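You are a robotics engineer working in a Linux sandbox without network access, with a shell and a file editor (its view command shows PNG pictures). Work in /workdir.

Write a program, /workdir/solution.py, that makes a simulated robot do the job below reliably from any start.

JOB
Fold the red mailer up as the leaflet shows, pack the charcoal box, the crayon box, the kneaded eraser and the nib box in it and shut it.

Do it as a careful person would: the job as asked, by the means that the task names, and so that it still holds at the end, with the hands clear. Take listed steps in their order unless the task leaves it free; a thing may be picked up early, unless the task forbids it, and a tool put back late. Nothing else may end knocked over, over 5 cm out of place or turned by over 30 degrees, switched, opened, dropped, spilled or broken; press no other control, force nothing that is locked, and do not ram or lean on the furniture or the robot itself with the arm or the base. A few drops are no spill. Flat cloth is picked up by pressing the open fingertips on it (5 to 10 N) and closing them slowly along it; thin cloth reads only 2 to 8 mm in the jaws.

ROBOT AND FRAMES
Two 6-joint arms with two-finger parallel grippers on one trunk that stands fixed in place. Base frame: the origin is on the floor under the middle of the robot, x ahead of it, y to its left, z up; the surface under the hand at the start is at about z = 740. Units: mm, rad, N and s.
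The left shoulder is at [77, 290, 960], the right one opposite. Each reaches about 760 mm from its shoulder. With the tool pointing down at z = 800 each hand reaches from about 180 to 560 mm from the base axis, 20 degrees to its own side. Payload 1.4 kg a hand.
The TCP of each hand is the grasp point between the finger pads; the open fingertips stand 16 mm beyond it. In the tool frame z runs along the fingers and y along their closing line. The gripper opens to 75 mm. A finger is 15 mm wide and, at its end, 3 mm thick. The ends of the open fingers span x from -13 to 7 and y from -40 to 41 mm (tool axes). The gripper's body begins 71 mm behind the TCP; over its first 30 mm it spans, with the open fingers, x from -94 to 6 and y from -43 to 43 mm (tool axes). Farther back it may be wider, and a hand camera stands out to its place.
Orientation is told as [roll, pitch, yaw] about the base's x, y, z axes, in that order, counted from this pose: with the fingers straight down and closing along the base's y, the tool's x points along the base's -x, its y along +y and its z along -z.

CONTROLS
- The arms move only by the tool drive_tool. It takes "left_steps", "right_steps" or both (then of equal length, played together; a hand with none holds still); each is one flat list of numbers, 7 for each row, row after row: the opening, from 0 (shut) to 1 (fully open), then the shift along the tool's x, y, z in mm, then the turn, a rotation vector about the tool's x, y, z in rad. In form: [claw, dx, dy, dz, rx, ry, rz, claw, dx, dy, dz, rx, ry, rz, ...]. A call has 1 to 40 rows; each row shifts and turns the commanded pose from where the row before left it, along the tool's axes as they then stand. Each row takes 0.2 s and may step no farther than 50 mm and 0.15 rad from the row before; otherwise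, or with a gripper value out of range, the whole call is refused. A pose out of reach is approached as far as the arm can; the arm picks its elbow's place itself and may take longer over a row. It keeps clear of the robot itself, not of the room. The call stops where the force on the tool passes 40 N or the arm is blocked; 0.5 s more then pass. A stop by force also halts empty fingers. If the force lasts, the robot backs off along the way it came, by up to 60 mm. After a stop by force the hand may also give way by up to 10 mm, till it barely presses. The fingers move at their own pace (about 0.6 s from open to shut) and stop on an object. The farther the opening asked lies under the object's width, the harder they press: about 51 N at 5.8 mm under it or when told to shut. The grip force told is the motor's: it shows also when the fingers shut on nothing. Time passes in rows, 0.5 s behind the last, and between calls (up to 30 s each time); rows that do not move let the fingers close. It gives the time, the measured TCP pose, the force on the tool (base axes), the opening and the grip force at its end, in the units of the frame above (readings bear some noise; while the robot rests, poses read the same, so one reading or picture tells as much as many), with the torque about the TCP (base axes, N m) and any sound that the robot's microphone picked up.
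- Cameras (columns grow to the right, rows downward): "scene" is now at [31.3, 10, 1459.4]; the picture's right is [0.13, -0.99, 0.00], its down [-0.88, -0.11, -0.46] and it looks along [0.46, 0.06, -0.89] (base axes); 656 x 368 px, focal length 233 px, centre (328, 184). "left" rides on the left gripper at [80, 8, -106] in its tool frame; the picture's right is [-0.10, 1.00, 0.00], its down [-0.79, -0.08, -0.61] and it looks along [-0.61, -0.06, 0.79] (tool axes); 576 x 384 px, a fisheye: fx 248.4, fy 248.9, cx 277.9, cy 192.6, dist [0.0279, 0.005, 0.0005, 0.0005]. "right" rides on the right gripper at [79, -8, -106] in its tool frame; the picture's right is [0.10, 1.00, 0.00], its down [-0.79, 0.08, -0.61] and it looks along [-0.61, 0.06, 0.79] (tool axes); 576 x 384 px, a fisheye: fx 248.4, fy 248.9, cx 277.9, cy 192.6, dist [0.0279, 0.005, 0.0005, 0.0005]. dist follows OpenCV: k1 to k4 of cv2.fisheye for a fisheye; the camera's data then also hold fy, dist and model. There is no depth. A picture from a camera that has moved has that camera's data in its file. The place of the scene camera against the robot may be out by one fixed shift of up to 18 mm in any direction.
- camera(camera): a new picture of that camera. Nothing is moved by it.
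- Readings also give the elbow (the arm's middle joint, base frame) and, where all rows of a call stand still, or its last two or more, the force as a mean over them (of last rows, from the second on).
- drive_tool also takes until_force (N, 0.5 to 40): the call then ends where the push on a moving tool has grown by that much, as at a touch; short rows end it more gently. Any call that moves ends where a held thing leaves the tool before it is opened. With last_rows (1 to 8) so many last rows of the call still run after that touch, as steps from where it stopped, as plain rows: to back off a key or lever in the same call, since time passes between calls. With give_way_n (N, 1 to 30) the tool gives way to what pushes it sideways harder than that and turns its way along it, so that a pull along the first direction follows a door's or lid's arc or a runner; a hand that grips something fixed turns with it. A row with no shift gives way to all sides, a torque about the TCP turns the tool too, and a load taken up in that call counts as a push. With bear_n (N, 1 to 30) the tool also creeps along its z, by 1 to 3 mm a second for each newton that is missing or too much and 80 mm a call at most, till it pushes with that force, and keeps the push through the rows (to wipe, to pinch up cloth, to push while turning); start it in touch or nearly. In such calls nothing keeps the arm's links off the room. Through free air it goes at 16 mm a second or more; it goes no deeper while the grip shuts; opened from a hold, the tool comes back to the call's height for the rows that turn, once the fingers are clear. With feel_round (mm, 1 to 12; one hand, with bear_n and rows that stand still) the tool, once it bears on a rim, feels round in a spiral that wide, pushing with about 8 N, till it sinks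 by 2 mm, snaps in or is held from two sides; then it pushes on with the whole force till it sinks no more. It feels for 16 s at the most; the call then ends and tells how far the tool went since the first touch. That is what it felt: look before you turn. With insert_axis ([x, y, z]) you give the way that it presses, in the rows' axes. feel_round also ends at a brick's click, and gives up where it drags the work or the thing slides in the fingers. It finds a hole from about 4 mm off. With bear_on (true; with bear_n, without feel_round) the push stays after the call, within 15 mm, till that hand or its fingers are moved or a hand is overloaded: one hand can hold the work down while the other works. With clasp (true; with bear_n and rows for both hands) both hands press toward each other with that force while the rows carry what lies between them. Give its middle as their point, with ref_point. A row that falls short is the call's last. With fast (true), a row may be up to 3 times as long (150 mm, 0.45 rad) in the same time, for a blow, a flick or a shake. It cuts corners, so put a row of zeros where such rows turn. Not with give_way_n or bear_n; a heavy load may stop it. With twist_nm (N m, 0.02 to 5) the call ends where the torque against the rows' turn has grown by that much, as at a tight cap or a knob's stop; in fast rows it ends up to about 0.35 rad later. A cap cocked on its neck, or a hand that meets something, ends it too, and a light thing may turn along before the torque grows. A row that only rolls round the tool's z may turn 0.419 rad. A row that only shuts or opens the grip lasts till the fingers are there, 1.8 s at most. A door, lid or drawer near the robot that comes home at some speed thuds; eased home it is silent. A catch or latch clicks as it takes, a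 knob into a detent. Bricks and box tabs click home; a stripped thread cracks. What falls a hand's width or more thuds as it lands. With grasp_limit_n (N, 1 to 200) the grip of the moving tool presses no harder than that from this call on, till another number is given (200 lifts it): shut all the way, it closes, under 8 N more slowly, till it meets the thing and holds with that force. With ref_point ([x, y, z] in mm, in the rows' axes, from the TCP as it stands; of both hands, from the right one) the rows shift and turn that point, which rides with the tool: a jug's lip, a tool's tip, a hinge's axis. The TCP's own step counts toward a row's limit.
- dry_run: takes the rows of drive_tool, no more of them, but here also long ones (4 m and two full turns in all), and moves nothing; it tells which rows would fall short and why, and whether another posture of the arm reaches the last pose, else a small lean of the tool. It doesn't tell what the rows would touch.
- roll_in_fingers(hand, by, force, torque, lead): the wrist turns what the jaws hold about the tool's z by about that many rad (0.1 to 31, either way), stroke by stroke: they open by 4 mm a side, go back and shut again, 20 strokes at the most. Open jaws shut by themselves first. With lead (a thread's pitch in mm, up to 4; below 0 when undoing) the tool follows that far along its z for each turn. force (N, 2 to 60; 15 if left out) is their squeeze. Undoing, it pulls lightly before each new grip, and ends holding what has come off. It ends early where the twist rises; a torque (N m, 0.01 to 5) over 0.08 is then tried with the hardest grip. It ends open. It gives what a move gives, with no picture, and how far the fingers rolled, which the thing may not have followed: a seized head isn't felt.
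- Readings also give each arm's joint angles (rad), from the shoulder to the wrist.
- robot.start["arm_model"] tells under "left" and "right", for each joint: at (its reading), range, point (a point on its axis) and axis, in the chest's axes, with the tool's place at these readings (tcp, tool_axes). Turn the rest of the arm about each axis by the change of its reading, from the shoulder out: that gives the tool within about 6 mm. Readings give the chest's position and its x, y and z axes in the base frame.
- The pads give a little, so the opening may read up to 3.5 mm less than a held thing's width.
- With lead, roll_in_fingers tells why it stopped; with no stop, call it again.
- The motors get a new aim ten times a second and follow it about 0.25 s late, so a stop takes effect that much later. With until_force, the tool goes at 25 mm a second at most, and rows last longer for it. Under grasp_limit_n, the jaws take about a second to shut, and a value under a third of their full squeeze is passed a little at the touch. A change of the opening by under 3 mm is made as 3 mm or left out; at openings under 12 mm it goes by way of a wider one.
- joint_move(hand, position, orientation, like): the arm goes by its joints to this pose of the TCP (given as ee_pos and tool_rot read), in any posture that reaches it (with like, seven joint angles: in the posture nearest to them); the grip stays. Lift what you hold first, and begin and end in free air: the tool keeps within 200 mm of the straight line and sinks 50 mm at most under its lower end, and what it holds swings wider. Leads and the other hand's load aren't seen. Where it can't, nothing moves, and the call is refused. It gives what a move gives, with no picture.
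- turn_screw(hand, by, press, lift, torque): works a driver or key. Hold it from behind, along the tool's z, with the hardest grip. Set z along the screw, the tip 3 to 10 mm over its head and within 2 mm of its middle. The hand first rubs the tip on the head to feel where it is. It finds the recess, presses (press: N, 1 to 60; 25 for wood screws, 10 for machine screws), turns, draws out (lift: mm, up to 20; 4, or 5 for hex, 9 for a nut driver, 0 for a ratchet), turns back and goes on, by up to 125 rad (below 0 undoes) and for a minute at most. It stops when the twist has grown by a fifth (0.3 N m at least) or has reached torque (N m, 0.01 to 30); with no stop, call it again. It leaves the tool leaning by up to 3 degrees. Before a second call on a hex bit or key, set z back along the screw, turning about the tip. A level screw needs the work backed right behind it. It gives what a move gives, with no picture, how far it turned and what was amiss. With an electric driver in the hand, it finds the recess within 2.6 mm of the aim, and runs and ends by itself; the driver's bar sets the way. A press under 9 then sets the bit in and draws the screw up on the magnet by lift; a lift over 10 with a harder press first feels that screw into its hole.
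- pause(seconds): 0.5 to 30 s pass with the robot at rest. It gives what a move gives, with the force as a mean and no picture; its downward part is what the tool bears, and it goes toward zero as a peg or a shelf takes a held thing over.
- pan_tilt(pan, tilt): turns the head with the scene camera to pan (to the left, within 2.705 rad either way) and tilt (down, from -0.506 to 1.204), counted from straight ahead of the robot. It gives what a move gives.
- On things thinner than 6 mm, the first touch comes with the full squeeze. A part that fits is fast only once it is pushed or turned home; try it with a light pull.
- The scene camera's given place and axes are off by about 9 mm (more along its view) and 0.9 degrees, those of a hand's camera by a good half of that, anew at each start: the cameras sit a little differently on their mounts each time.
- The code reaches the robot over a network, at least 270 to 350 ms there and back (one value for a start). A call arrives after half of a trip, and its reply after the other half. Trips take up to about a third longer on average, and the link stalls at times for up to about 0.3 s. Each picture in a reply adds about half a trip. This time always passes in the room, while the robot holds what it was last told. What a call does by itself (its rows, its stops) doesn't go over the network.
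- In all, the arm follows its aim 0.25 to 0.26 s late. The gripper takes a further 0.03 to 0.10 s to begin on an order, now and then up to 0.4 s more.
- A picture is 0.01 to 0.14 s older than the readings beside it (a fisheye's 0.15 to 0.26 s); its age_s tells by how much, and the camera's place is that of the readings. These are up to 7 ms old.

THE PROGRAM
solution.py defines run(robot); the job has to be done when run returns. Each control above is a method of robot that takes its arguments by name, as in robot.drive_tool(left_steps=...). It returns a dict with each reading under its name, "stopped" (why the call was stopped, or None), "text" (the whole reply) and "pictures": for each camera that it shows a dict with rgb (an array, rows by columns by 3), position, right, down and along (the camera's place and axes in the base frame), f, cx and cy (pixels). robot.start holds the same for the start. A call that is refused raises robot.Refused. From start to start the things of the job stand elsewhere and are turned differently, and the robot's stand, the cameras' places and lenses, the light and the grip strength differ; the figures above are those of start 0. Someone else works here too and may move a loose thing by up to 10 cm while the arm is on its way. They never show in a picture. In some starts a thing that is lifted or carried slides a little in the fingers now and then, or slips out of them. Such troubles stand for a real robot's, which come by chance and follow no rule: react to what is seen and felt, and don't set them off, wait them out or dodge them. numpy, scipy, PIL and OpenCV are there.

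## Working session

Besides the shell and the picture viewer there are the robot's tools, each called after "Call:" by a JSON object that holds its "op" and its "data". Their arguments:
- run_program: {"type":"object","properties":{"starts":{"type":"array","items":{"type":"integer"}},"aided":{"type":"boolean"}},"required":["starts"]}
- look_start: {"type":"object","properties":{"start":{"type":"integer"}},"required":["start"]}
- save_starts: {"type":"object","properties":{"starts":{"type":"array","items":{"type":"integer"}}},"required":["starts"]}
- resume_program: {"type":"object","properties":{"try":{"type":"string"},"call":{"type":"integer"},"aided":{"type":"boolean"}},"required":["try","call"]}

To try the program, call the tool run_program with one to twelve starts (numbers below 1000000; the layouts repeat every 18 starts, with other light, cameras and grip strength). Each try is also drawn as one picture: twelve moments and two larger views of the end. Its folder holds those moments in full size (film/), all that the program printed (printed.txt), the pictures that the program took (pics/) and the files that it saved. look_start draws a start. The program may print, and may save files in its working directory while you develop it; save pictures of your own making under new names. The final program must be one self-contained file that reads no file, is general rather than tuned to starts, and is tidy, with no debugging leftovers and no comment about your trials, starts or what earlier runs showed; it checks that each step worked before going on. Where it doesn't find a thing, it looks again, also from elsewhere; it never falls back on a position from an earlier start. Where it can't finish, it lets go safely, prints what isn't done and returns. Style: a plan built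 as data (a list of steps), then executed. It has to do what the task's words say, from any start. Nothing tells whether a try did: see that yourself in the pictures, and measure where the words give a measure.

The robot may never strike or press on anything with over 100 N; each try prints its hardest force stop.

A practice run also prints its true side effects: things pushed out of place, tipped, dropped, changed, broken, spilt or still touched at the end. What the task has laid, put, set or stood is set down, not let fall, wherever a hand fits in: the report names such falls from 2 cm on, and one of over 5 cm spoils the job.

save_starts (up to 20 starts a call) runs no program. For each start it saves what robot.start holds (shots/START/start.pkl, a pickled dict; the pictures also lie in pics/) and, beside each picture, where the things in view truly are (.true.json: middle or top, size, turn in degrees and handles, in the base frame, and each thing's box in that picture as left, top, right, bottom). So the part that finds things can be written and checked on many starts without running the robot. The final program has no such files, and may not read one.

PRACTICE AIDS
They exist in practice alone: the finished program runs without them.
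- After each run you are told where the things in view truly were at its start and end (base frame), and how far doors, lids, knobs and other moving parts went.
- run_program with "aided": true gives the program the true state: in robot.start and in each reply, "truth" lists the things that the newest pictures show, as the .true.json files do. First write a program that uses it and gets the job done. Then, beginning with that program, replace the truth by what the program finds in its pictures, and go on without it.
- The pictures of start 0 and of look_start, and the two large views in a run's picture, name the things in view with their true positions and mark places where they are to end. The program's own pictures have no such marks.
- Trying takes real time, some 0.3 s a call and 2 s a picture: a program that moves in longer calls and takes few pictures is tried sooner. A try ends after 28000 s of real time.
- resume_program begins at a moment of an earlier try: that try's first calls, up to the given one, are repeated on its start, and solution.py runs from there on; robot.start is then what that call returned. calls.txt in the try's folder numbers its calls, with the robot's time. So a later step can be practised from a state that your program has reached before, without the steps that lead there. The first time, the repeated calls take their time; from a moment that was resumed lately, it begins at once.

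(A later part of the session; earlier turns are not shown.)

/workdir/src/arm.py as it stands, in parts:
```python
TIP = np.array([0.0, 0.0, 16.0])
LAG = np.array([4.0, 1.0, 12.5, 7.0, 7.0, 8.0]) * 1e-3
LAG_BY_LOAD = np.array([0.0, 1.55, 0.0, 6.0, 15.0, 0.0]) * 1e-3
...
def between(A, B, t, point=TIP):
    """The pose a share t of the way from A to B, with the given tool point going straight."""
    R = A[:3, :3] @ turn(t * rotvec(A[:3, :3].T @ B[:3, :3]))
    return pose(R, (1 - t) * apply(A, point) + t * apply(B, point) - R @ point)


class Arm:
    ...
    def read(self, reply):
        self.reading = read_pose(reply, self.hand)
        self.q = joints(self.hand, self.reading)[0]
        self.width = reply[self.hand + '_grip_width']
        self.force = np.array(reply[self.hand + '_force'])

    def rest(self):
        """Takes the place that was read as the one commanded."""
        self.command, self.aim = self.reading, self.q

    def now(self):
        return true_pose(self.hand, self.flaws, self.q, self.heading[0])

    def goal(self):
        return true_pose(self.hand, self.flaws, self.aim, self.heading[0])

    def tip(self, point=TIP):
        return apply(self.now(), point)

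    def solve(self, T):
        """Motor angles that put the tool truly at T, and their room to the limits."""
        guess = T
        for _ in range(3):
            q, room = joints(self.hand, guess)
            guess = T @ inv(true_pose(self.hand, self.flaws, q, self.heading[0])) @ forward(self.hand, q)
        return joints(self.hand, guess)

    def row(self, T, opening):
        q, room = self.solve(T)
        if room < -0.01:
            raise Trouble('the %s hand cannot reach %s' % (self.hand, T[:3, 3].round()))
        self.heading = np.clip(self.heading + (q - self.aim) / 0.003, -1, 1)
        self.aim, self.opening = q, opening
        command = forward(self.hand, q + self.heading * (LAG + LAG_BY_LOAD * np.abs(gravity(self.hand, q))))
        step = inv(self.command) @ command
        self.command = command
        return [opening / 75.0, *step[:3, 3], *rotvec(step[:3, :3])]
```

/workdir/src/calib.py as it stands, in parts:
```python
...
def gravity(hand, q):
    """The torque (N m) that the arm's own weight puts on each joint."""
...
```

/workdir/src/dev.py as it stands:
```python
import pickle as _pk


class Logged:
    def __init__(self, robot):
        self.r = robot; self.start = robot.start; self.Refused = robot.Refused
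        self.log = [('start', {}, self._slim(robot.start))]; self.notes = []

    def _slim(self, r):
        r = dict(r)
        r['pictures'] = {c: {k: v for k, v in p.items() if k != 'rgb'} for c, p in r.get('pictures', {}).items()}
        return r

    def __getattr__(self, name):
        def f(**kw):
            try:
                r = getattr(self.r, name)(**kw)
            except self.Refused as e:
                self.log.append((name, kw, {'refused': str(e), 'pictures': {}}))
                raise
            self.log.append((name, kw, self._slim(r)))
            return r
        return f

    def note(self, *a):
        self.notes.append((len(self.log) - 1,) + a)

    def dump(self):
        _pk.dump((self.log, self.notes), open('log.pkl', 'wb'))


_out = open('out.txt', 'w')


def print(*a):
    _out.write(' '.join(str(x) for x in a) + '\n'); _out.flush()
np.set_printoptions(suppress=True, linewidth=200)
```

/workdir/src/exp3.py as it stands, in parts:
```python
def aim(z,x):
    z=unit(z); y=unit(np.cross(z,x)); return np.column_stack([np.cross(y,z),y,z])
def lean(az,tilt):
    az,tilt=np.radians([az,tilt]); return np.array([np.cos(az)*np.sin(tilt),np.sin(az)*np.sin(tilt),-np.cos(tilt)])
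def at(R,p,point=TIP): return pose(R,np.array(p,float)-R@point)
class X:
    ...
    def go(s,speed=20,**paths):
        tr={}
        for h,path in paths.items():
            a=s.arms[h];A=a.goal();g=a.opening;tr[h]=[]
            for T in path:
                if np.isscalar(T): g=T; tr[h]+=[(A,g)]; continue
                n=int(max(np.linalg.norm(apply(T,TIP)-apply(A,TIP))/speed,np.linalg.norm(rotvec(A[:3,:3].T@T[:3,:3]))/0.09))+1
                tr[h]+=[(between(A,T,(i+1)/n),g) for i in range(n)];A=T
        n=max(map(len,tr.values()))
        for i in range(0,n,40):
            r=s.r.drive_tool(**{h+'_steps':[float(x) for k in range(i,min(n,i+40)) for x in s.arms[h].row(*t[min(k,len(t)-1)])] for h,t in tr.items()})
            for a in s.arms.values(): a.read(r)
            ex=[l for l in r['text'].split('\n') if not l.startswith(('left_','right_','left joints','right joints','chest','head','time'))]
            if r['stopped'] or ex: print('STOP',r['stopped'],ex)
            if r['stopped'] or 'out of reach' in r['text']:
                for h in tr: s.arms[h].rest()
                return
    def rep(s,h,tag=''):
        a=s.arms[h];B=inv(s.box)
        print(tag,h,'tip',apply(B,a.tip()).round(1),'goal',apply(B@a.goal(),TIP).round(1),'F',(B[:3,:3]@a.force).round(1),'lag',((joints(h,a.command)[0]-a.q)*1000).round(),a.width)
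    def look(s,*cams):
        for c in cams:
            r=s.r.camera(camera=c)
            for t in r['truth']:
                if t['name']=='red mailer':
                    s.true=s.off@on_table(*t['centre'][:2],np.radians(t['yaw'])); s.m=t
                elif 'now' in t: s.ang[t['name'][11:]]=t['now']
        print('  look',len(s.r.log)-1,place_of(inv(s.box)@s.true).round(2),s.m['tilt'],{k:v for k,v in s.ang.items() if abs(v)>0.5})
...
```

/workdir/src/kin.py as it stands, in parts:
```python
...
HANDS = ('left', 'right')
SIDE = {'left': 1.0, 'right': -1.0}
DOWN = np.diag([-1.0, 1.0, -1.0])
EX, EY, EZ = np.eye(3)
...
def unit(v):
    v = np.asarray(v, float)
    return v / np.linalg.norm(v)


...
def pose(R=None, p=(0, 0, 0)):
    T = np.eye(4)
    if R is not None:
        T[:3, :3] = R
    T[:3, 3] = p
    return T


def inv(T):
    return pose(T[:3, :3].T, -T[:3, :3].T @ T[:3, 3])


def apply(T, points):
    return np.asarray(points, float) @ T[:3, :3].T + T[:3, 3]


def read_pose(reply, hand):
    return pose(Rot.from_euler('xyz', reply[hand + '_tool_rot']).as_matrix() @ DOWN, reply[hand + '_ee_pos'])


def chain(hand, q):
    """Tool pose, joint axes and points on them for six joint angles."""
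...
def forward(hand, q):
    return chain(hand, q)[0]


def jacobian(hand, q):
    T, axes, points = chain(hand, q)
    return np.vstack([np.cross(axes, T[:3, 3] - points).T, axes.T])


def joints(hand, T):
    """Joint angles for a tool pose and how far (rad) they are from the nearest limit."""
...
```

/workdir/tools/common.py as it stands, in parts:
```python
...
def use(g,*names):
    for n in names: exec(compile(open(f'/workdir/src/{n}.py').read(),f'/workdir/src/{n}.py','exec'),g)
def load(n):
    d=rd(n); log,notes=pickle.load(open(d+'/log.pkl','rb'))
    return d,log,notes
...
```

```bash
cd /workdir; cat runs/006*/out.txt
```

```text
 left tip [-40.1  -0.6  59.4] goal [-40.   0.  60.] F [-1.9  0.  -0.2] lag [  3.  17. -15.  -5.  -9.  -9.] 0.0
 left tip [-40.6  -1.7   8.1] goal [-40.   0.  10.] F [-0.7 -0.3  1.2] lag [ 2. 15.  8. -6. -7. -3.] 0.0
 left tip [-40.7  -2.3   3.7] goal [-40.   0.   6.] F [0.5 0.9 1.6] lag [ 1. 13. 10. -8. -7. -1.] 0.0
 left tip [-40.9  -2.4   2.7] goal [-40.   0.   4.] F [ 0.8 -0.3  1.4] lag [ 2. 17.  6. -7. -6. -3.] 0.0
 left tip [-40.9  -2.3   2.6] goal [-40.   0.   2.] F [0.1 0.3 2.6] lag [  2.  21.   8. -12.  -6.  -2.] 0.0
 left tip [-40.9  -2.3   2.4] goal [-40.   0.   0.] F [-0.2  0.1  3. ] lag [  2.  24.   9. -17.  -6.  -2.] 0.0
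 left tip [-40.9  -2.2   1.6] goal [-40.   0. -16.] F [-1.1  0.1  9.4] lag [  2.  56.  17. -56.  -7.  -1.] 0.0
(array([ 1.11521762,  0.48728592,  2.32588492, -0.01366092,  1.84717143, -0.59830711]), np.float64(0.7241150766484505))
 right tip [  43.7 -116.3   37.6] goal [  40. -115.   40.] F [-0.1 -0.2  1. ] lag [ 5. 10.  1. -4.  7. -8.] 0.0
 right tip [  43.  -116.3    6.9] goal [  40. -115.    8.] F [-1.1  0.3  0.3] lag [ 3. 12.  4. -8.  6. -4.] 0.0
 right tip [  43.5 -116.9    1.8] goal [  40. -115.    2.] F [ 0.6 -1.   5.5] lag [  2.  16.   3. -13.   5.  -5.] 0.0
 right tip [  44.  -116.5    1.6] goal [  40. -115.   -2.] F [ 1.2 -2.7  6.9] lag [  0.  29.   3. -25.  -2.  -5.] 0.0
  look 12 [ 0.  0. -0.] 0 {}
 right tip [  42.7 -116.7    1.2] goal [  40. -108.   -1.] F [ 2.2 -6.8  8.4] lag [-19.  25.  -8. -46.  -5. -13.] 0.0
 right tip [  42.7 -116.4    1.2] goal [  40. -102.   -1.] F [ 1.5 -8.4  9.2] lag [-27.  32.  -9. -64.   7. -21.] 0.0
 right tip [  42.8 -116.2    1. ] goal [ 40. -96.  -1.] F [ 1.4 -9.6 14.4] lag [-35.  38. -13. -77.  16. -30.] 0.0
 right tip [  42.6 -115.9    0.9] goal [ 40. -90.  -1.] F [  2.3 -13.2  13.6] lag [ -36.   43.   -9. -104.   39.  -37.] 0.0
  look 17 [ 0.  0. -0.] 0 {}
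10 right tip [  42.5 -102.8    4.4] goal [ 40.  -87.6   7.7] F [ 1.  -4.8  1.9] lag [-15.  -4. -14. -44.  31. -20.] 0.0
  look 19 [ 0.05  1.   -0.  ] 0 {}
20 right tip [ 40.2 -91.6  11.9] goal [ 40.  -86.5  13.7] F [ 0.3 -0.6 -1.8] lag [ -4. -12.  -7. -16.  15.  -9.] 0.0
  look 21 [ 0.05  1.   -0.  ] 0 {}
30 right tip [ 36.9 -87.3  18.2] goal [ 40.  -84.3  19.4] F [ 0.5 -0.5 -1.7] lag [ -6. -12. -11.   8.  12.  -8.] 0.0
  look 23 [ 0.05  1.   -0.  ] 0 {}
45 right tip [ 37.4 -80.3  26.8] goal [ 40.  -79.2  26.9] F [-0.3 -0.6 -0.9] lag [ -2. -11.  -8.   6.   9.  -4.] 0.0
  look 25 [ 0.05  1.   -0.  ] 0 {}
 right tip [ 43.  -89.3   4.5] goal [ 40.  -87.7   4.5] F [-0.2 -0.3  2.3] lag [  3.  15.   8. -18.   5.   7.] 0.0
  look 27 [ 0.05  1.   -0.  ] 0 {}
70 right tip [ 39.4 -66.   36.1] goal [ 40.  -66.7  35.2] F [ 0.2 -1.3 -0.9] lag [ -3.  -7. -12.  12.  -9.  -8.] 0.0
  look 29 [ 0.05  1.   -0.  ] 0 {}
 right tip [ 42.6 -88.8   6.2] goal [ 40.  -87.6   7.7] F [0.4 0.9 1.3] lag [ 6. 12.  6. -8.  9.  6.] 0.0
  look 31 [ 0.05  1.   -0.  ] 0 {}
90 right tip [ 39.6 -54.9  37.1] goal [ 40.  -54.6  37.4] F [ 1.2 -2.1 -0.1] lag [ -7.  11. -12.  10. -13.  -6.] 0.0
  look 33 [ 0.05  1.   -0.  ] 0 {}
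 right tip [ 43.4 -89.7   5.9] goal [ 40.  -87.6   7.7] F [ 0.5 -0.5  1.3] lag [ 4. 12.  3. -9.  7.  7.] 0.0
  look 35 [ 0.05  1.   -0.  ] 0 {}
110 right tip [ 39.1 -42.   35.7] goal [ 40.  -42.1  35.2] F [ 2.5 -3.2  0.5] lag [ -6.  12.  -9.   3. -12. -10.] 0.0
  look 37 [ 0.05  1.   -0.  ] 0 {}
 right tip [ 43.5 -89.9   6.5] goal [ 40.  -87.6   7.7] F [-1.5  1.3 -0.5] lag [ 5. 16.  1. -8. 10.  2.] 0.0
  look 39 [ 0.05  1.   -0.  ] 0 {}
STOP None ['right hand out of reach, approached as far as the arm can: row 23 (row 23: the arm would meet the other arm; short by 3.0 mm and 0.0 rad)']
130 right tip [ 38.4 -37.3  34.9] goal [ 38.4 -37.3  34.9] F [ 1.4 -2.3  1.5] lag [0. 0. 0. 0. 0. 0.] 0.0
  look 41 [ 0.05  1.   -0.  ] 0 {}
STOP None ['right hand out of reach, approached as far as the arm can: row 1 (row 1: the arm would meet the other arm; short by 9.0 mm and 0.017 rad)']
 right tip [ 40.  -35.9  35. ] goal [ 40.  -35.9  35. ] F [ 1.  -0.8  1.1] lag [0. 0. 0. 0. 0. 0.] 0.0
  look 43 [ 0.05  1.   -0.  ] 0 {}
STOP None ['right hand out of reach, approached as far as the arm can: row 34 (row 34: the arm would meet the other arm; short by 4.0 mm and 0.0 rad)']
150 right tip [ 38.  -37.7  31.8] goal [ 38.  -37.7  31.8] F [ 1.1 -2.7  1.1] lag [0. 0. 0. 0. 0. 0.] 0.0
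  look 45 [ 0.05  1.   -0.  ] 0 {}
STOP None ['right hand out of reach, approached as far as the arm can: row 1 (row 1: the arm would meet the other arm; short by 9.0 mm and 0.017 rad)']
 right tip [ 39.6 -36.5  31.8] goal [ 39.6 -36.5  31.8] F [ 2.4 -2.7  0.6] lag [0. 0. 0. 0. 0. 0.] 0.0
  look 47 [ 0.05  1.   -0.  ] 0 {}
  look 49 [ 0.05  1.   -0.  ] 0 {}
```

```bash
cd /workdir; python3 - <<'E'
s=open('src/arm.py').read()
s=s.replace("LAG = ","STIFFNESS = np.array([80.0, 80.0, 80.0, 10.0, 10.0, 10.0]) * 1e3\nLAG = ",1)
s=s.replace("self.command, self.aim = self.reading, self.q","self.command, self.aim, self.push = self.reading, self.q, np.zeros(3)")
s=s.replace("def row(self, T, opening):","def row(self, T, opening, push):").replace("self.aim, self.opening = q, opening","self.aim, self.opening, self.push = q, opening, push")
s=s.replace("        command = forward(self.hand, q + self.heading * (LAG + LAG_BY_LOAD * np.abs(gravity(self.hand, q))))","        lag = self.heading * (LAG + LAG_BY_LOAD * np.abs(gravity(self.hand, q)))\n        torque = jacobian(self.hand, q).T @ np.r_[push, np.cross(T[:3, :3] @ TIP, push)]\n        command = forward(self.hand, q + lag + torque / STIFFNESS)")
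s=s.replace("    def solve(self","""    def felt(self):
        \"\"\"The force that the fingertips put on what they touch, from how far the joints trail their command.\"\"\"
        J = jacobian(self.hand, self.q)
        J = J[:3] + np.cross(J[3:].T, self.reading[:3, :3] @ TIP).T
        friction = LAG + LAG_BY_LOAD * np.abs(gravity(self.hand, self.q))
        trail = (joints(self.hand, self.command)[0] - self.q) / friction - 0.7 * self.heading
        return np.linalg.lstsq((J / (STIFFNESS * friction)).T, trail, rcond=None)[0]

    def solve(self""")
open('src/arm.py','w').write(s)
s=open('src/exp3.py').read()
s=s.replace("g=a.opening;tr[h]=[]","g=a.opening;tr[h]=[];f=a.push").replace("tr[h]+=[(A,g)]; continue","tr[h]+=[(A,g,f)]; continue\n                T,F=T if isinstance(T,tuple) else (T,(0,0,0)); F=s.box[:3,:3]@F")
s=s.replace("/0.09))+1","/0.09,np.linalg.norm((F-f)*[1,1,.4])/1.0))+1").replace("(between(A,T,(i+1)/n),g) for i in range(n)];A=T","(between(A,T,(i+1)/n),g,f+(F-f)*(i+1)/n) for i in range(n)];A=T;f=F")
s=s.replace("'F',(B[:3,:3]@a.force).round(1),'lag',((joints(h,a.command)[0]-a.q)*1000).round(),a.width)","'F',(B[:3,:3]@a.felt()).round(1),a.width)")
open('src/exp3.py','w').write(s)
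E
cat > src/m1.py <<'E'
def main(x):
    B=x.box
    RL=aim(lean(0,25),[-.3,-1,0])
    x.go(left=[0,B@at(RL,[-60,25,60]),B@at(RL,[-60,25,10])],right=[0,pose(DOWN,[300,-250,900])])
    x.go(4,left=[B@at(RL,[-60,25,3]),(B@at(RL,[-60,25,3]),(0,0,-10))]); x.rep('left')
    RR=aim(lean(90,20),[1,0,0])
    x.go(right=[B@at(RR,[70,-110,40]),B@at(RR,[70,-110,10])]); x.rep('right')
    x.go(3,right=[B@at(RR,[70,-110,0])]); x.rep('right')
    for f in (1,2,3,4):
        x.go(3,right=[(B@at(RR,[70,-106,.5]),(0,f,0))]); x.rep('right')
    x.look('right')
    def arc(a,r=53,f=0,t=0):
        a=np.radians(a); u=np.array([0,-np.cos(a),np.sin(a)]); n=np.array([0,np.sin(a),np.cos(a)])
        return (B@at(RR,np.array([70,-51.6,1.4])+r*u-(0.5 if r>50 else 4)*n),-f*u+t*n)
    for a in (5,10,20,30):
        x.go(3,right=[arc(a,53,3)]); x.rep('right',a); x.look('right')
    x.go(3,right=[arc(30,40)]); x.rep('right'); x.look('right')
    x.go(5,right=[arc(20,40),arc(15,40)]); x.rep('right'); x.look('right')
    for top in (50,70,90,110,130,150):
        x.go(5,right=[arc(a,40) for a in range(20,top+1,10)]); x.rep('right',top); x.look('right')
        x.go(5,right=[arc(a,40) for a in range(top,19,-10)]); x.rep('right'); x.look('right')
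    x.r.pause(seconds=20); x.look('right')
E
./build.sh kin.py cam.py model.py calib.py arm.py dev.py cal1.py exp3.py m1.py
```

```text
(no output)
```

Call:
{"op": "run_program", "data": {"starts": [1], "aided": true}}

```text
start 1: the program ran to its end; ended at 110 s after 47 calls; force stops 0; side effects: kit box is still touched; picture: runs/007_start1/film.png
truly, at the start (base frame, mm): red mailer middle [377.0, 3.0, 741.0], turned -87.0 degrees; charcoal box middle [542.0, 316.0, 748.0], turned -117.0 degrees; red mailer inside top [381.0, 3.0, 743.0], turned -87.0 degrees; crayon box middle [357.0, -305.0, 748.0], turned -44.0 degrees; kneaded eraser middle [378.0, 283.0, 748.0], turned 107.0 degrees; nib box middle [585.0, -254.0, 748.0], turned 97.0 degrees; red mailer right front ear middle [306.0, -118.0, 741.0], turned to -0.0 degrees (shut 90.0, open 0.0); red mailer left front ear middle [295.0, 117.0, 741.0], turned to -0.0 degrees (shut 90.0, open 0.0); red mailer left wall top middle [370.0, 158.0, 741.0], turned to -0.0 degrees (shut 90.0, open 0.0); red mailer left inner wall middle [368.0, 187.0, 741.0], turned to 0.0 degrees (shut 90.0, open 0.0); red mailer left outer wall middle [371.0, 128.0, 741.0], turned to -0.0 degrees (shut 90.0, open 0.0); red mailer right outer wall middle [383.0, -122.0, 741.0], turned to -0.0 degrees (shut 90.0, open 0.0); red mailer right wall top middle [384.0, -152.0, 741.0], turned to -0.0 degrees (shut 90.0, open 0.0); red mailer right inner wall middle [386.0, -180.0, 741.0], turned to 0.0 degrees (shut 90.0, open 0.0); red mailer front wall middle [299.0, -1.0, 741.0], turned to 0.0 degrees (shut 90.0, open 0.0); red mailer left back ear middle [448.0, 124.0, 741.0], turned to 0.0 degrees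 (shut 90.0, open 0.0)
truly, at the end (base frame, mm): red mailer middle [381.0, 3.0, 741.0], turned -85.0 degrees; charcoal box middle [542.0, 316.0, 748.0], turned -117.0 degrees; red mailer inside top [385.0, 3.0, 743.0], turned -85.0 degrees; crayon box middle [357.0, -305.0, 748.0], turned -44.0 degrees; kneaded eraser middle [378.0, 283.0, 748.0], turned 107.0 degrees; nib box middle [585.0, -254.0, 748.0], turned 97.0 degrees; red mailer right front ear middle [314.0, -121.0, 742.0], turned to 0.0 degrees (shut 90.0, open 0.0); red mailer left outer wall middle [370.0, 127.0, 742.0], turned to 0.0 degrees (shut 90.0, open 0.0); red mailer left back ear middle [447.0, 126.0, 742.0], turned to 0.0 degrees (shut 90.0, open 0.0); red mailer front wall middle [303.0, -4.0, 742.0], turned to 0.0 degrees (shut 90.0, open 0.0); red mailer back wall middle [459.0, 9.0, 741.0], turned to 0.0 degrees (shut 90.0, open 0.0); red mailer left wall top middle [368.0, 157.0, 742.0], turned to -0.0 degrees (shut 90.0, open 0.0); red mailer left front ear middle [294.0, 113.0, 742.0], turned to 0.0 degrees (shut 90.0, open 0.0); red mailer left inner wall middle [365.0, 186.0, 742.0], turned to -0.0 degrees (shut 90.0, open 0.0); red mailer right outer wall middle [391.0, -122.0, 741.0], turned to -0.0 degrees (shut 90.0, open 0.0); red mailer right wall top middle [394.0, -152.0, 741.0], turned to 0.0 degrees (shut 90.0, open 0.0)
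truly, parts that move: red mailer right front ear turns from 90 (shut) to 0 (open) degrees: -0 at the start, -0 to -0 on the way, 0 at the end; red mailer left front ear turns from 90 (shut) to 0 (open) degrees: -0 at the start, -0 to -0 on the way, 0 at the end; red mailer left wall top turns from 90 (shut) to 0 (open) degrees: -0 at the start, -0 to -0 on the way, -0 at the end; red mailer left inner wall turns from 90 (shut) to 0 (open) degrees: 0 at the start, 0 to 0 on the way, -0 at the end; red mailer left outer wall turns from 90 (shut) to 0 (open) degrees: -0 at the start, -0 to -0 on the way, 0 at the end; red mailer right outer wall turns from 90 (shut) to 0 (open) degrees: -0 at the start, -0 to -0 on the way, -0 at the end; red mailer right wall top turns from 90 (shut) to 0 (open) degrees: -0 at the start, -0 to -0 on the way, 0 at the end; red mailer right inner wall turns from 90 (shut) to 0 (open) degrees: 0 at the start, 0 to 0 on the way, -0 at the end
```

```bash
cd /workdir; cat runs/007*/out.txt
```

```text
 left tip [-63.2  22.3   1.6] goal [-60.  25.   3.] F [  0.5  -0.  -10. ] 0.0
 right tip [  73.3 -111.     8.8] goal [  70. -110.   10.] F [-0.3 -0.2  0.4] 0.0
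 right tip [  73.4 -111.8    1. ] goal [  70. -110.   -0.] F [-0.1  0.7 -1.5] 0.0
 right tip [  68.6 -106.2    1. ] goal [  69.9 -106.1    0.5] F [ 0.4  2.1 -2.5] 0.0
 right tip [  69.2 -104.6    0.9] goal [  70.  -106.     0.5] F [ 0.1  2.2 -0.8] 0.0
 right tip [  68.6 -102.1    1.3] goal [  70.  -106.     0.5] F [-0.2  2.4  0.5] 0.0
 right tip [ 64.  -88.3   6.8] goal [  70.  -106.     0.5] F [-0.5  0.5  1.1] 0.0
  look 9 [0.21 3.99 0.03] 0 {}
5 right tip [ 61.5 -86.3  14.1] goal [  70.  -104.4    5.5] F [-0.1 -0.2  0.1] 0.0
  look 11 [0.21 3.99 0.03] 0 {}
10 right tip [ 61.8 -86.4  18. ] goal [  70.  -103.9   10.1] F [ 0.1 -0.2 -0.3] 0.0
  look 13 [0.21 3.99 0.03] 0 {}
20 right tip [ 63.5 -86.8  24.5] goal [  70.  -101.6   19.1] F [ 0.1 -0.3 -0.2] 0.0
  look 15 [0.21 3.99 0.03] 0 {}
30 right tip [ 64.1 -86.5  30.8] goal [ 70.  -97.7  27.5] F [0.1 0.  0.1] 0.0
  look 17 [0.21 3.99 0.03] 0 {}
 right tip [ 67.8 -86.2  18.2] goal [ 70.  -88.2  17.9] F [ 0.1 -0.3  0.5] 0.0
  look 19 [0.21 3.99 0.03] 0 {}
 right tip [ 73.4 -93.2   6. ] goal [ 70.  -91.3   7.9] F [-0.5 -0.6  1.6] 0.0
  look 21 [0.21 3.99 0.03] 0 {}
50 right tip [ 69.  -80.7  29.6] goal [ 70.  -80.4  29.5] F [ 0.2  0.6 -1.1] 0.0
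  look 23 [0.21 3.99 0.03] 0 {}
 right tip [ 73.7 -92.3   9.5] goal [ 70.  -90.6  11.3] F [-0.4 -0.7  1.9] 0.0
  look 25 [0.21 3.99 0.03] 0 {}
70 right tip [ 69.3 -68.5  38.1] goal [ 70.  -69.   37.6] F [-0.  -0.1  0.2] 0.0
  look 27 [0.21 3.99 0.03] 0 {}
 right tip [ 73.3 -92.1   9.7] goal [ 70.  -90.6  11.3] F [-0.5 -0.3  1.4] 0.0
  look 29 [0.21 3.99 0.03] 0 {}
90 right tip [ 70.  -54.7  40.8] goal [ 70.  -55.6  41.4] F [-0.2 -0.2  0.4] 0.0
  look 31 [0.21 3.99 0.03] 0 {}
 right tip [ 73.9 -92.3   8.7] goal [ 70.  -90.6  11.3] F [-0.5 -0.8  2.3] 0.0
  look 33 [0.21 3.99 0.03] 0 {}
110 right tip [ 71.  -41.1  40.1] goal [ 70.  -41.7  40.4] F [-0.3 -0.2  0.5] 0.0
  look 35 [0.21 3.99 0.03] 0 {}
 right tip [ 73.8 -91.8   9.7] goal [ 70.  -90.6  11.3] F [-0.5 -0.5  1.3] 0.0
  look 37 [0.21 3.99 0.03] 0 {}
130 right tip [ 69.9 -28.4  33.8] goal [ 70.  -29.   34.6] F [-0.1  0.5 -1. ] 0.0
  look 39 [0.21 3.99 0.03] 0 {}
 right tip [ 73.5 -92.1   9.8] goal [ 70.  -90.6  11.3] F [-0.3 -0.4  1.2] 0.0
  look 41 [0.21 3.99 0.03] 0 {}
150 right tip [ 70.4 -17.9  24.5] goal [ 70.  -19.   24.9] F [-0.2  0.2 -0.4] 0.0
  look 43 [0.21 3.99 0.03] 0 {}
 right tip [ 75.1 -92.6   9.4] goal [ 70.  -90.6  11.3] F [-0.6 -0.7  2. ] 0.0
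  look 45 [0.21 3.99 0.03] 0 {}
  look 47 [0.21 3.99 0.03] 0 {}
```

```bash
cd /workdir; cat > src/m1.py <<'E'
def hold(x,p,f=15):
    B=x.box;RL=aim(lean(0,25),[-1,0,0]);a=x.arms['left'];U=a.goal();U[2,3]=max(U[2,3],780)
    x.go(left=[U,75,B@at(RL,[*p,40]),B@at(RL,[*p,12])])
    x.go(4,left=[B@at(RL,[*p,5]),(B@at(RL,[*p,5]),(0,0,-f))]); x.rep('left')
def lift(x,hinge,u,L,xdir,tilt,f,tops):
    B=x.box=x.true if hasattr(x,'true') else x.box; u=np.array(u,float); hinge=np.array([*hinge,1.4])
    R=aim(-u*np.sin(np.radians(tilt))-EZ*np.cos(np.radians(tilt)),xdir)
    pt=TIP+EY*37.5*np.sign(R[:,1]@u);a=x.arms['right']
    def rep(t=''): print('   ',t,'pad',apply(inv(B),a.tip(pt)).round(1),(B[:3,:3].T@a.felt()).round(1))
    def arc(an,r,f=0,d=1.4):
        an=np.radians(an); v=u*np.cos(an)+EZ*np.sin(an); n=EZ*np.cos(an)-u*np.sin(an)
        return (B@at(R,hinge+r*v-d*n,pt),-f*v)
    x.go(right=[75,arc(0,L+5,0,-70),arc(0,L+5,0,-8)]);x.go(3,right=[(arc(0,L+5)[0],(0,0,-1.5))]);rep()
    x.go(3,right=[(arc(0,L)[0],-u*f-EZ)]);rep()
    for an in (5,10,20):
        x.go(2,right=[arc(an,L,f)]); rep(an)
    x.look('right')
    x.go(2,right=[arc(35,L,f*.6)]); rep(35); x.look('right')
    if max(x.ang.values())<10: 
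        U=a.now();U[2,3]=830;x.go(right=[U]);return
    x.go(2,right=[arc(35,L-15)]); rep(35); x.look('right')
    x.go(2,right=[arc(10,L-15)]); rep(10); x.look('right')
    for top in tops:
        x.go(5,right=[arc(an,L-15) for an in range(20,top+1,10)]); rep(top); x.look('right')
        x.go(5,right=[arc(an,L-15) for an in range(top,9,-10)]); rep(); x.look('right')
    x.go(right=[arc(0,L+25,0,-8),arc(0,L+25,0,-80)])
def main(x):
    x.go(right=[pose(DOWN,[330,-250,900])])
    hold(x,(-40,160))
    lift(x,(86.9,165),(1,0,0),43.1,[0,-1,0],15,3,(60,90,120))
    x.ang={}
    hold(x,(0,70))
    lift(x,(50,-51.6),(0,-1,0),52.1,[1,0,0],15,4,(60,90,120))
    x.r.pause(seconds=20); x.look('right','scene')
E
./build.sh kin.py cam.py model.py calib.py arm.py dev.py cal1.py exp3.py m1.py
```

```text
(no output)
```

Call:
{"op": "run_program", "data": {"starts": [1], "aided": true}}

```text
start 1: the program crashed; ended at 11 s after 3 calls; force stops 0; side effects: kit box lid is still touched; picture: runs/008_start1/film.png
truly, at the start (base frame, mm): red mailer middle [377.0, 3.0, 741.0], turned -87.0 degrees; charcoal box middle [542.0, 316.0, 748.0], turned -117.0 degrees; red mailer inside top [381.0, 3.0, 743.0], turned -87.0 degrees; crayon box middle [357.0, -305.0, 748.0], turned -44.0 degrees; kneaded eraser middle [378.0, 283.0, 748.0], turned 107.0 degrees; nib box middle [585.0, -254.0, 748.0], turned 97.0 degrees; red mailer right front ear middle [306.0, -118.0, 741.0], turned to -0.0 degrees (shut 90.0, open 0.0); red mailer left front ear middle [295.0, 117.0, 741.0], turned to -0.0 degrees (shut 90.0, open 0.0); red mailer left wall top middle [370.0, 158.0, 741.0], turned to -0.0 degrees (shut 90.0, open 0.0); red mailer left inner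 wall middle [368.0, 187.0, 741.0], turned to 0.0 degrees (shut 90.0, open 0.0); red mailer left outer wall middle [371.0, 128.0, 741.0], turned to -0.0 degrees (shut 90.0, open 0.0); red mailer right outer wall middle [383.0, -122.0, 741.0], turned to -0.0 degrees (shut 90.0, open 0.0); red mailer right wall top middle [384.0, -152.0, 741.0], turned to -0.0 degrees (shut 90.0, open 0.0); red mailer right inner wall middle [386.0, -180.0, 741.0], turned to 0.0 degrees (shut 90.0, open 0.0); red mailer front wall middle [299.0, -1.0, 741.0], turned to 0.0 degrees (shut 90.0, open 0.0); red mailer left back ear middle [448.0, 124.0, 741.0], turned to 0.0 degrees (shut 90.0, open 0.0)
truly, at the end (base frame, mm): red mailer middle [377.0, 3.0, 742.0], turned -87.0 degrees; charcoal box middle [542.0, 316.0, 748.0], turned -117.0 degrees; red mailer inside top [381.0, 3.0, 743.0], turned -87.0 degrees; crayon box middle [357.0, -305.0, 748.0], turned -44.0 degrees; kneaded eraser middle [378.0, 283.0, 748.0], turned 107.0 degrees; nib box middle [585.0, -254.0, 748.0], turned 97.0 degrees; red mailer lid middle [531.0, 10.0, 741.0], turned to -0.0 degrees (shut 90.0, open 0.0); red mailer left lid wing middle [527.0, 116.0, 741.0], turned to 0.0 degrees (shut 90.0, open 0.0); red mailer tuck flap middle [604.0, 14.0, 741.0], turned to 0.1 degrees (shut 90.0, open 0.0); red mailer back wall middle [455.0, 7.0, 742.0], turned to -0.0 degrees (shut 90.0, open 0.0); red mailer left back ear middle [448.0, 124.0, 742.0], turned to 0.0 degrees (shut 90.0, open 0.0); red mailer right lid wing middle [537.0, -95.0, 741.0], turned to 0.0 degrees (shut 90.0, open 0.0); red mailer left outer wall middle [371.0, 128.0, 742.0], turned to 0.0 degrees (shut 90.0, open 0.0); red mailer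 right back ear middle [459.0, -110.0, 742.0], turned to -0.0 degrees (shut 90.0, open 0.0); red mailer right inner wall middle [386.0, -180.0, 742.0], turned to -0.0 degrees (shut 90.0, open 0.0); red mailer left wall top middle [370.0, 158.0, 742.0], turned to 0.0 degrees (shut 90.0, open 0.0)
truly, parts that move: red mailer right front ear turns from 90 (shut) to 0 (open) degrees: -0 at the start, -0 to -0 on the way, -0 at the end; red mailer left front ear turns from 90 (shut) to 0 (open) degrees: -0 at the start, -0 to -0 on the way, -0 at the end; red mailer left wall top turns from 90 (shut) to 0 (open) degrees: -0 at the start, -0 to -0 on the way, 0 at the end; red mailer left inner wall turns from 90 (shut) to 0 (open) degrees: 0 at the start, 0 to 0 on the way, 0 at the end; red mailer left outer wall turns from 90 (shut) to 0 (open) degrees: -0 at the start, -0 to -0 on the way, 0 at the end; red mailer right outer wall turns from 90 (shut) to 0 (open) degrees: -0 at the start, -0 to -0 on the way, -0 at the end; red mailer right wall top turns from 90 (shut) to 0 (open) degrees: -0 at the start, -0 to -0 on the way, -0 at the end; red mailer right inner wall turns from 90 (shut) to 0 (open) degrees: 0 at the start, 0 to 0 on the way, -0 at the end
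Traceback (most recent call last):
  File "solution.py", line 497, in run
    try: main(X(robot))
         ~~~~^^^^^^^^^^
  File "solution.py", line 528, in main
    lift(x,(86.9,165),(1,0,0),43.1,[0,-1,0],15,3,(60,90,120))
    ~~~~^^^^^^^^^^^^^^^^^^^^^^^^^^^^^^^^^^^^^^^^^^^^^^^^^^^^^
  File "solution.py", line 511, in lift
    x.go(right=[75,arc(0,L+5,0,-70),arc(0,L+5,0,-8)]);x.go(3,right=[(arc(0,L+5)[0],(0,0,-1.5))]);rep()
    ~~~~^^^^^^^^^^^^^^^^^^^^^^^^^^^^^^^^^^^^^^^^^^^^^
  File "solution.py", line 477, in go
    r=s.r.drive_tool(**{h+'_steps':[float(x) for k in range(i,min(n,i+40)) for x in s.arms[h].row(*t[min(k,len(t)-1)])] for h,t in tr.items()})
                                                                                    ~~~~~~~~~~~~~^^^^^^^^^^^^^^^^^^^^^
  File "solution.py", line 408, in row
    raise Trouble('the %s hand cannot reach %s' % (self.hand, T[:3, 3].round()))
<run_path>.Trouble: the right hand cannot reach [ 509. -117.  849.]
```

```bash
cd /workdir; cat runs/008*/out.txt
```

```text
 left tip [-41.8 156.7   1.6] goal [-40. 160.   5.] F [ -0.    0.  -14.1] 74.7
```

```bash
cd /workdir; cat > src/shape.py <<'E'
def block(xs, ys, zs):
    return np.array([(x, y, z) for x in xs for y in ys for z in zs], float)


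def rod(a, b, radius):
    u = unit(np.cross(b - a, [0.3, 0.5, 0.1]))
    v = np.cross(unit(b - a), u)
    return np.array([end + radius * (np.cos(t) * u + np.sin(t) * v)
                     for end in (a, b) for t in np.arange(8) * np.pi / 4])


def hand_parts(hand, width):
    """The hand as the corners of convex parts, in tool axes."""
    cuts = [(16, -6, 7, 2.5), (0, -17, 7.5, 4), (-24, -38, 9, 10), (-36, -55, 9.5, 15), (-47, -94, 10, 20),
            (-64, -94, 10, 24)]
    parts = [np.vstack([block((x0, x1), (s * width / 2, s * (width / 2 + thick)), [z]) for z, x0, x1, thick in pair])
             for s in (-1, 1) for pair in zip(cuts, cuts[1:])]
    y = 8 * SIDE[hand]
    return parts + [block((-94, 10), (-43, 43), (-82, -55)), block((-94, -70), (-18, 18), (-112, -82)),
                    rod(np.array([-44, 0, -82]), np.array([-44, 0, -195]), 31),
                    block((-20, 72), (y - 8, y + 8), (-126, -114)), block((68, 100), (y - 15, y + 15), (-136, -104))]


def arm_parts(hand, T, width):
    """The hand, wrist and arm as convex parts in the base frame."""
    _, axes, at = chain(hand, joints(hand, T)[0])
    out = SIDE[hand] * axes[4]
    return [apply(T, part) for part in hand_parts(hand, width)] + [
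        rod(at[4] + 25 * out, at[4] + 90 * out, 32), rod(at[3] - 36 * axes[3], at[3] + 36 * axes[3], 36),
        rod(at[3], at[4] + 60 * out, 30), rod(at[2], at[3], 45), rod(at[1], at[2], 45)]
E
cat > tools/mock.py <<'E'
from common import *
from scipy.spatial import ConvexHull
from scipy.optimize import nnls
NAMES=['f-0','f-1','f-2','f-3','f-4','f+0','f+1','f+2','f+3','f+4','body','block','cyl','stick','cam','m5','m4','l4','fore','upper']
def cdist(A,B,cut=40):
    g=np.maximum(np.maximum(A.min(0)-B.max(0),B.min(0)-A.max(0)),0)
    if np.linalg.norm(g)>cut: return np.linalg.norm(g)
    c=A.mean(0);M=np.zeros((5,len(A)+len(B)));M[:3]=np.vstack([A-c,c-B]).T;M[3,:len(A)]=1e4;M[4,len(A):]=1e4
    return nnls(M,np.array([0,0,0,1e4,1e4]),maxiter=2000)[1]
def closest(PA,PB,cut=40):
    best=(cut,-1,-1)
    la=np.array([p.min(0) for p in PA]);ha=np.array([p.max(0) for p in PA]);lb=np.array([p.min(0) for p in PB]);hb=np.array([p.max(0) for p in PB])
    g=np.linalg.norm(np.maximum(np.maximum(la[:,None]-hb[None],lb[None]-ha[:,None]),0),axis=2)
    for k in np.argsort(g.ravel()):
        i,j=divmod(k,len(PB))
        if g[i,j]>=best[0]: break
        d=cdist(PA[i],PB[j],1e9)
        if d<best[0]: best=(d,i,j)
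    return best
STAND=np.array([(x,y,z) for x in(-150,150) for y in(-450,450) for z in(850,895)],float)
class Mock:
    Refused=RuntimeError
    def __init__(s,g,start):
        s.g=g;s.start=pickle.load(open(f'/workdir/shots/{start}/start.pkl','rb'));s.x=None;s.n=0;s.log=[0]
E
cat > tools/check.py <<'E'
import sys;sys.path.insert(0,'/workdir/tools')
from mock import *
import builtins
os.chdir('/tmp');g={};exec(compile(open('/workdir/solution.py').read(),'/workdir/solution.py','exec'),g);g['print']=lambda *a:None
m=Mock(g,1);x=g['X'](m);rows={h:[] for h in x.arms}
orig=g['Arm'].row
def row(a,T,o,f):
    rows[a.hand].append((T,o,a.solve(T)[1]));return orig(a,T,o,f)
g['Arm'].row=row
def drive(**kw):
    n=max(map(len,rows.values()));best=(99,-1,-1);st=(99,-1,-1);low=(999,-1);room=9
    for k in list(range(0,n,3))+[n-1]:
        P={}
        for h,a in x.arms.items():
            T,o,r=rows[h][k] if rows[h] else (a.goal(),a.opening,9);P[h]=g['arm_parts'](h,T,o);room=min(room,r)
            if rows[h]:
                st=min(st,closest(P[h][:-1],[STAND],99));low=min([low]+[(p[:,2].min()-740,i) for i,p in enumerate(P[h]) if i not in(0,5,1,6)])
        best=min(best,closest(P['left'],P['right'],99))
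    m.n+=1
    if best[0]<25 or st[0]<25 or low[0]<8 or room<.05: print(m.n,[h for h in rows if rows[h]],'arms %.0f %s %s'%(best[0],NAMES[best[1]],NAMES[best[2]]),'stand %.0f %s'%(st[0],NAMES[st[1]]),'low %.0f %s'%(low[0],NAMES[low[1]]),'room %.2f'%room)
    r={'text':'left_','stopped':None}
    for h,a in x.arms.items():
        T=g['forward'](h,a.aim);rows[h].clear()
        r.update({h+'_ee_pos':T[:3,3],h+'_tool_rot':g['Rot'].from_matrix(T[:3,:3]@g['DOWN']).as_euler('xyz'),h+'_grip_width':a.opening,h+'_force':[0,0,0]})
    return r
m.drive_tool=drive;m.pause=lambda **k:None;m.note=lambda *a:None
def look(*a): x.ang['mock']=90
x.look=look
g['main'](x);print('ok',m.n)
E
sed -i 's/def lift(x,hinge,u,L,xdir,tilt,f,tops):/def lift(x,hinge,u,L,xdir,tilt,f,tops,side=0):/; s/-EZ\*np.cos(np.radians(tilt)),xdir)/-EZ*np.cos(np.radians(tilt))-side*np.array(xdir),xdir)/; s/pt=TIP+EY/pt=TIP+6*np.sign(side)*EX+EY/; s/15,3,(60,90,120))/15,3,(60,90,120),.4)/;s/15,4,(60,90,120))/15,4,(60,90,120),.3)/' src/m1.py
./build.sh kin.py cam.py model.py calib.py shape.py arm.py dev.py cal1.py exp3.py m1.py; python3 tools/check.py
cat > /tmp/d.py <<'E'
import sys;sys.path.insert(0,'/workdir/tools')
from mock import *
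use(globals(),'kin','shape')
for n in (5,6):
  d,log,notes=load(n)
  for name,kw,r in log:
    if 'out of reach' in r['text']:
        P={h:arm_parts(h,read_pose(r,h),r[h+'_grip_width']) for h in HANDS}
        a=closest(P['left'],P['right'],99);b=closest(P['right'][:-1],[STAND],99);print(n,a[0],NAMES[a[1]],NAMES[a[2]],b[0],NAMES[b[1]])
E
python3 /tmp/d.py
```

```text
11 ['right'] arms 19 body f+4 stand 99 upper low 49 f-2 room 0.21
12 ['right'] arms 19 body f+4 stand 99 upper low 37 f-2 room 0.21
13 ['right'] arms 10 body f+4 stand 99 upper low 42 f-2 room 0.19
14 ['right'] arms 10 body f+4 stand 99 upper low 37 f-2 room 0.19
15 ['right'] arms 0 body f+4 stand 99 upper low 42 f-2 room 0.16
16 ['right'] arms 0 body f+4 stand 99 upper low 37 f-2 room 0.16
17 ['right'] arms 0 body f+3 stand 99 upper low 42 f-2 room 0.14
18 ['right'] arms 0 body f+4 stand 99 upper low 37 f-2 room 0.14
22 ['right'] arms 0 body f+1 stand 72 f+4 low 43 f+2 room 0.20
29 ['right'] arms 17 f-4 f-4 stand 87 f+4 low 55 f+2 room 0.87
30 ['right'] arms 17 f-4 f-4 stand 92 f+4 low 40 f+2 room 0.87
31 ['right'] arms 5 f-4 f-3 stand 93 f+4 low 43 f+2 room 0.88
32 ['right'] arms 5 f-4 f-3 stand 92 f+4 low 40 f+2 room 0.87
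33 ['right'] arms 0 f-4 f-1 stand 93 f+4 low 43 f+2 room 0.88
34 ['right'] arms 0 f-4 f-1 stand 92 f+4 low 40 f+2 room 0.87
35 ['right'] arms 0 f-4 f-1 stand 93 f+4 low 43 f+2 room 0.85
36 ['right'] arms 0 f-4 f-1 stand 92 f+4 low 40 f+2 room 0.85
ok 37
5 88.44569631939767 body body 0.0 cyl
5 88.26208340900925 body body 0.0 cyl
6 4.045114056340333 body f-3 99 upper
6 3.950162606260744 body f-3 99 upper
6 4.223891460717921 body f-3 99 upper
6 4.323422224787561 body f-4 99 upper
```

```bash
cd /workdir; sed -i 's/hold(x,(-40,160))/hold(x,(-75,160))/; s/hold(x,(0,70))/x.go(right=[pose(DOWN,[330,-220,850])]);hold(x,(-75,60))/; s/lift(x,(50,-51.6)/lift(x,(70,-51.6)/' src/m1.py
./build.sh kin.py cam.py model.py calib.py shape.py arm.py dev.py cal1.py exp3.py m1.py; python3 tools/check.py
```

```text
17 ['right'] arms 17 body f+4 stand 99 upper low 42 f-2 room 0.14
18 ['right'] arms 17 body f+4 stand 99 upper low 37 f-2 room 0.14
31 ['right'] arms 23 f-4 f-3 stand 94 f+4 low 40 f+2 room 0.81
32 ['right'] arms 24 f-4 f-4 stand 94 f+4 low 43 f+2 room 0.81
33 ['right'] arms 24 f-4 f-4 stand 94 f+4 low 40 f+2 room 0.81
34 ['right'] arms 24 f-4 f-4 stand 94 f+4 low 43 f+2 room 0.81
35 ['right'] arms 24 f-4 f-4 stand 94 f+4 low 40 f+2 room 0.81
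36 ['right'] arms 24 f-4 f-4 stand 94 f+4 low 43 f+2 room 0.81
37 ['right'] arms 24 f-4 f-4 stand 94 f+4 low 40 f+2 room 0.81
ok 38
```

Call:
{"op": "run_program", "data": {"starts": [1], "aided": true}}

```text
start 1: the program ran to its end; ended at 78 s after 29 calls; force stops 0; side effects: kit box is still touched; kit box back is still touched; picture: runs/009_start1/film.png
truly, at the start (base frame, mm): red mailer middle [377.0, 3.0, 741.0], turned -87.0 degrees; charcoal box middle [542.0, 316.0, 748.0], turned -117.0 degrees; red mailer inside top [381.0, 3.0, 743.0], turned -87.0 degrees; crayon box middle [357.0, -305.0, 748.0], turned -44.0 degrees; kneaded eraser middle [378.0, 283.0, 748.0], turned 107.0 degrees; nib box middle [585.0, -254.0, 748.0], turned 97.0 degrees; red mailer right front ear middle [306.0, -118.0, 741.0], turned to -0.0 degrees (shut 90.0, open 0.0); red mailer left front ear middle [295.0, 117.0, 741.0], turned to -0.0 degrees (shut 90.0, open 0.0); red mailer left wall top middle [370.0, 158.0, 741.0], turned to -0.0 degrees (shut 90.0, open 0.0); red mailer left inner wall middle [368.0, 187.0, 741.0], turned to 0.0 degrees (shut 90.0, open 0.0); red mailer left outer wall middle [371.0, 128.0, 741.0], turned to -0.0 degrees (shut 90.0, open 0.0); red mailer right outer wall middle [383.0, -122.0, 741.0], turned to -0.0 degrees (shut 90.0, open 0.0); red mailer right wall top middle [384.0, -152.0, 741.0], turned to -0.0 degrees (shut 90.0, open 0.0); red mailer right inner wall middle [386.0, -180.0, 741.0], turned to 0.0 degrees (shut 90.0, open 0.0); red mailer front wall middle [299.0, -1.0, 741.0], turned to 0.0 degrees (shut 90.0, open 0.0); red mailer left back ear middle [448.0, 124.0, 741.0], turned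 to 0.0 degrees (shut 90.0, open 0.0)
truly, at the end (base frame, mm): red mailer middle [378.0, 2.0, 742.0], turned -87.0 degrees; charcoal box middle [542.0, 316.0, 748.0], turned -117.0 degrees; red mailer inside top [382.0, 3.0, 743.0], turned -87.0 degrees; crayon box middle [357.0, -305.0, 748.0], turned -44.0 degrees; kneaded eraser middle [378.0, 283.0, 748.0], turned 107.0 degrees; nib box middle [585.0, -254.0, 748.0], turned 97.0 degrees; red mailer left back ear middle [448.0, 124.0, 742.0], turned to 0.5 degrees (shut 90.0, open 0.0); red mailer left outer wall middle [371.0, 127.0, 742.0], turned to 0.5 degrees (shut 90.0, open 0.0); red mailer back wall middle [456.0, 7.0, 741.0], turned to -0.0 degrees (shut 90.0, open 0.0); red mailer left wall top middle [369.0, 157.0, 742.0], turned to -0.0 degrees (shut 90.0, open 0.0); red mailer left lid wing middle [527.0, 118.0, 742.0], turned to 0.5 degrees (shut 90.0, open 0.0); red mailer right front ear middle [309.0, -119.0, 742.0], turned to 0.0 degrees (shut 90.0, open 0.0); red mailer front wall middle [301.0, -2.0, 742.0], turned to 1.0 degrees (shut 90.0, open 0.0); red mailer left inner wall middle [367.0, 186.0, 742.0], turned to -0.0 degrees (shut 90.0, open 0.0); red mailer right outer wall middle [386.0, -122.0, 742.0], turned to 0.0 degrees (shut 90.0, open 0.0); red mailer lid middle [532.0, 12.0, 741.0], turned to 0.0 degrees (shut 90.0, open 0.0)
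truly, parts that move: red mailer right front ear turns from 90 (shut) to 0 (open) degrees: -0 at the start, -0 to -0 on the way, 0 at the end; red mailer left front ear turns from 90 (shut) to 0 (open) degrees: -0 at the start, -0 to 0.3 on the way, 0.3 at the end; red mailer left wall top turns from 90 (shut) to 0 (open) degrees: -0 at the start, -0 to -0 on the way, -0 at the end; red mailer left inner wall turns from 90 (shut) to 0 (open) degrees: 0 at the start, 0 to 0 on the way, -0 at the end; red mailer left outer wall turns from 90 (shut) to 0 (open) degrees: -0 at the start, -0 to 0.5 on the way, 0.5 at the end; red mailer right outer wall turns from 90 (shut) to 0 (open) degrees: -0 at the start, -0 to -0 on the way, 0 at the end; red mailer right wall top turns from 90 (shut) to 0 (open) degrees: -0 at the start, -0 to -0 on the way, 0 at the end; red mailer right inner wall turns from 90 (shut) to 0 (open) degrees: 0 at the start, 0 to 0 on the way, 0 at the end
```

```bash
cd /workdir; cat runs/009*/out.txt
```

```text
 left tip [-78.3 157.2   1.9] goal [-75. 160.   5.] F [  0.3  -0.  -14.8] 74.7
     pad [137.1 160.1   0.9] [-0.7  0.8 -2.6]
     pad [128.6 161.8   1.2] [-3.2  0.7 -2.2]
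    5 pad [128.7 162.5   1.7] [-2.8  0.3 -0. ]
    10 pad [128.3 162.3   5.7] [-2.6 -0.1  0.2]
    20 pad [128.2 162.5   9.4] [-2.3 -0.6  1. ]
  look 10 [ 0.  0. -0.] 0 {'right lid wing': 7.6}
    35 pad [114.6 164.   25.6] [-0.1 -0.2  0.4]
  look 12 [ 0.  0. -0.] 0 {}
 left tip [-78.8  56.8   2.2] goal [-75.  60.   5.] F [  0.2  -0.1 -14.6] 74.7
     pad [  75.7 -112.8    1. ] [-0.9  1.2 -4.7]
     pad [  71.2 -102.8    1.4] [-0.7  4.7 -3. ]
    5 pad [  71.2 -101.9    3.4] [-0.1  3.1  2.2]
    10 pad [ 63.2 -84.3  14. ] [0.2 1.  1.8]
    20 pad [ 61.5 -77.8  24. ] [ 0.7 -0.5  1.8]
  look 23 [1.05 0.95 0.02] 0 {'front wall': 1.0}
    35 pad [ 67.7 -83.2  32.5] [-0.1 -0.2  0.4]
  look 25 [1.05 0.95 0.02] 0 {'front wall': 1.0}
  look 29 [ 1.05  0.95 -0.  ] 0 {'front wall': 1.0}
```

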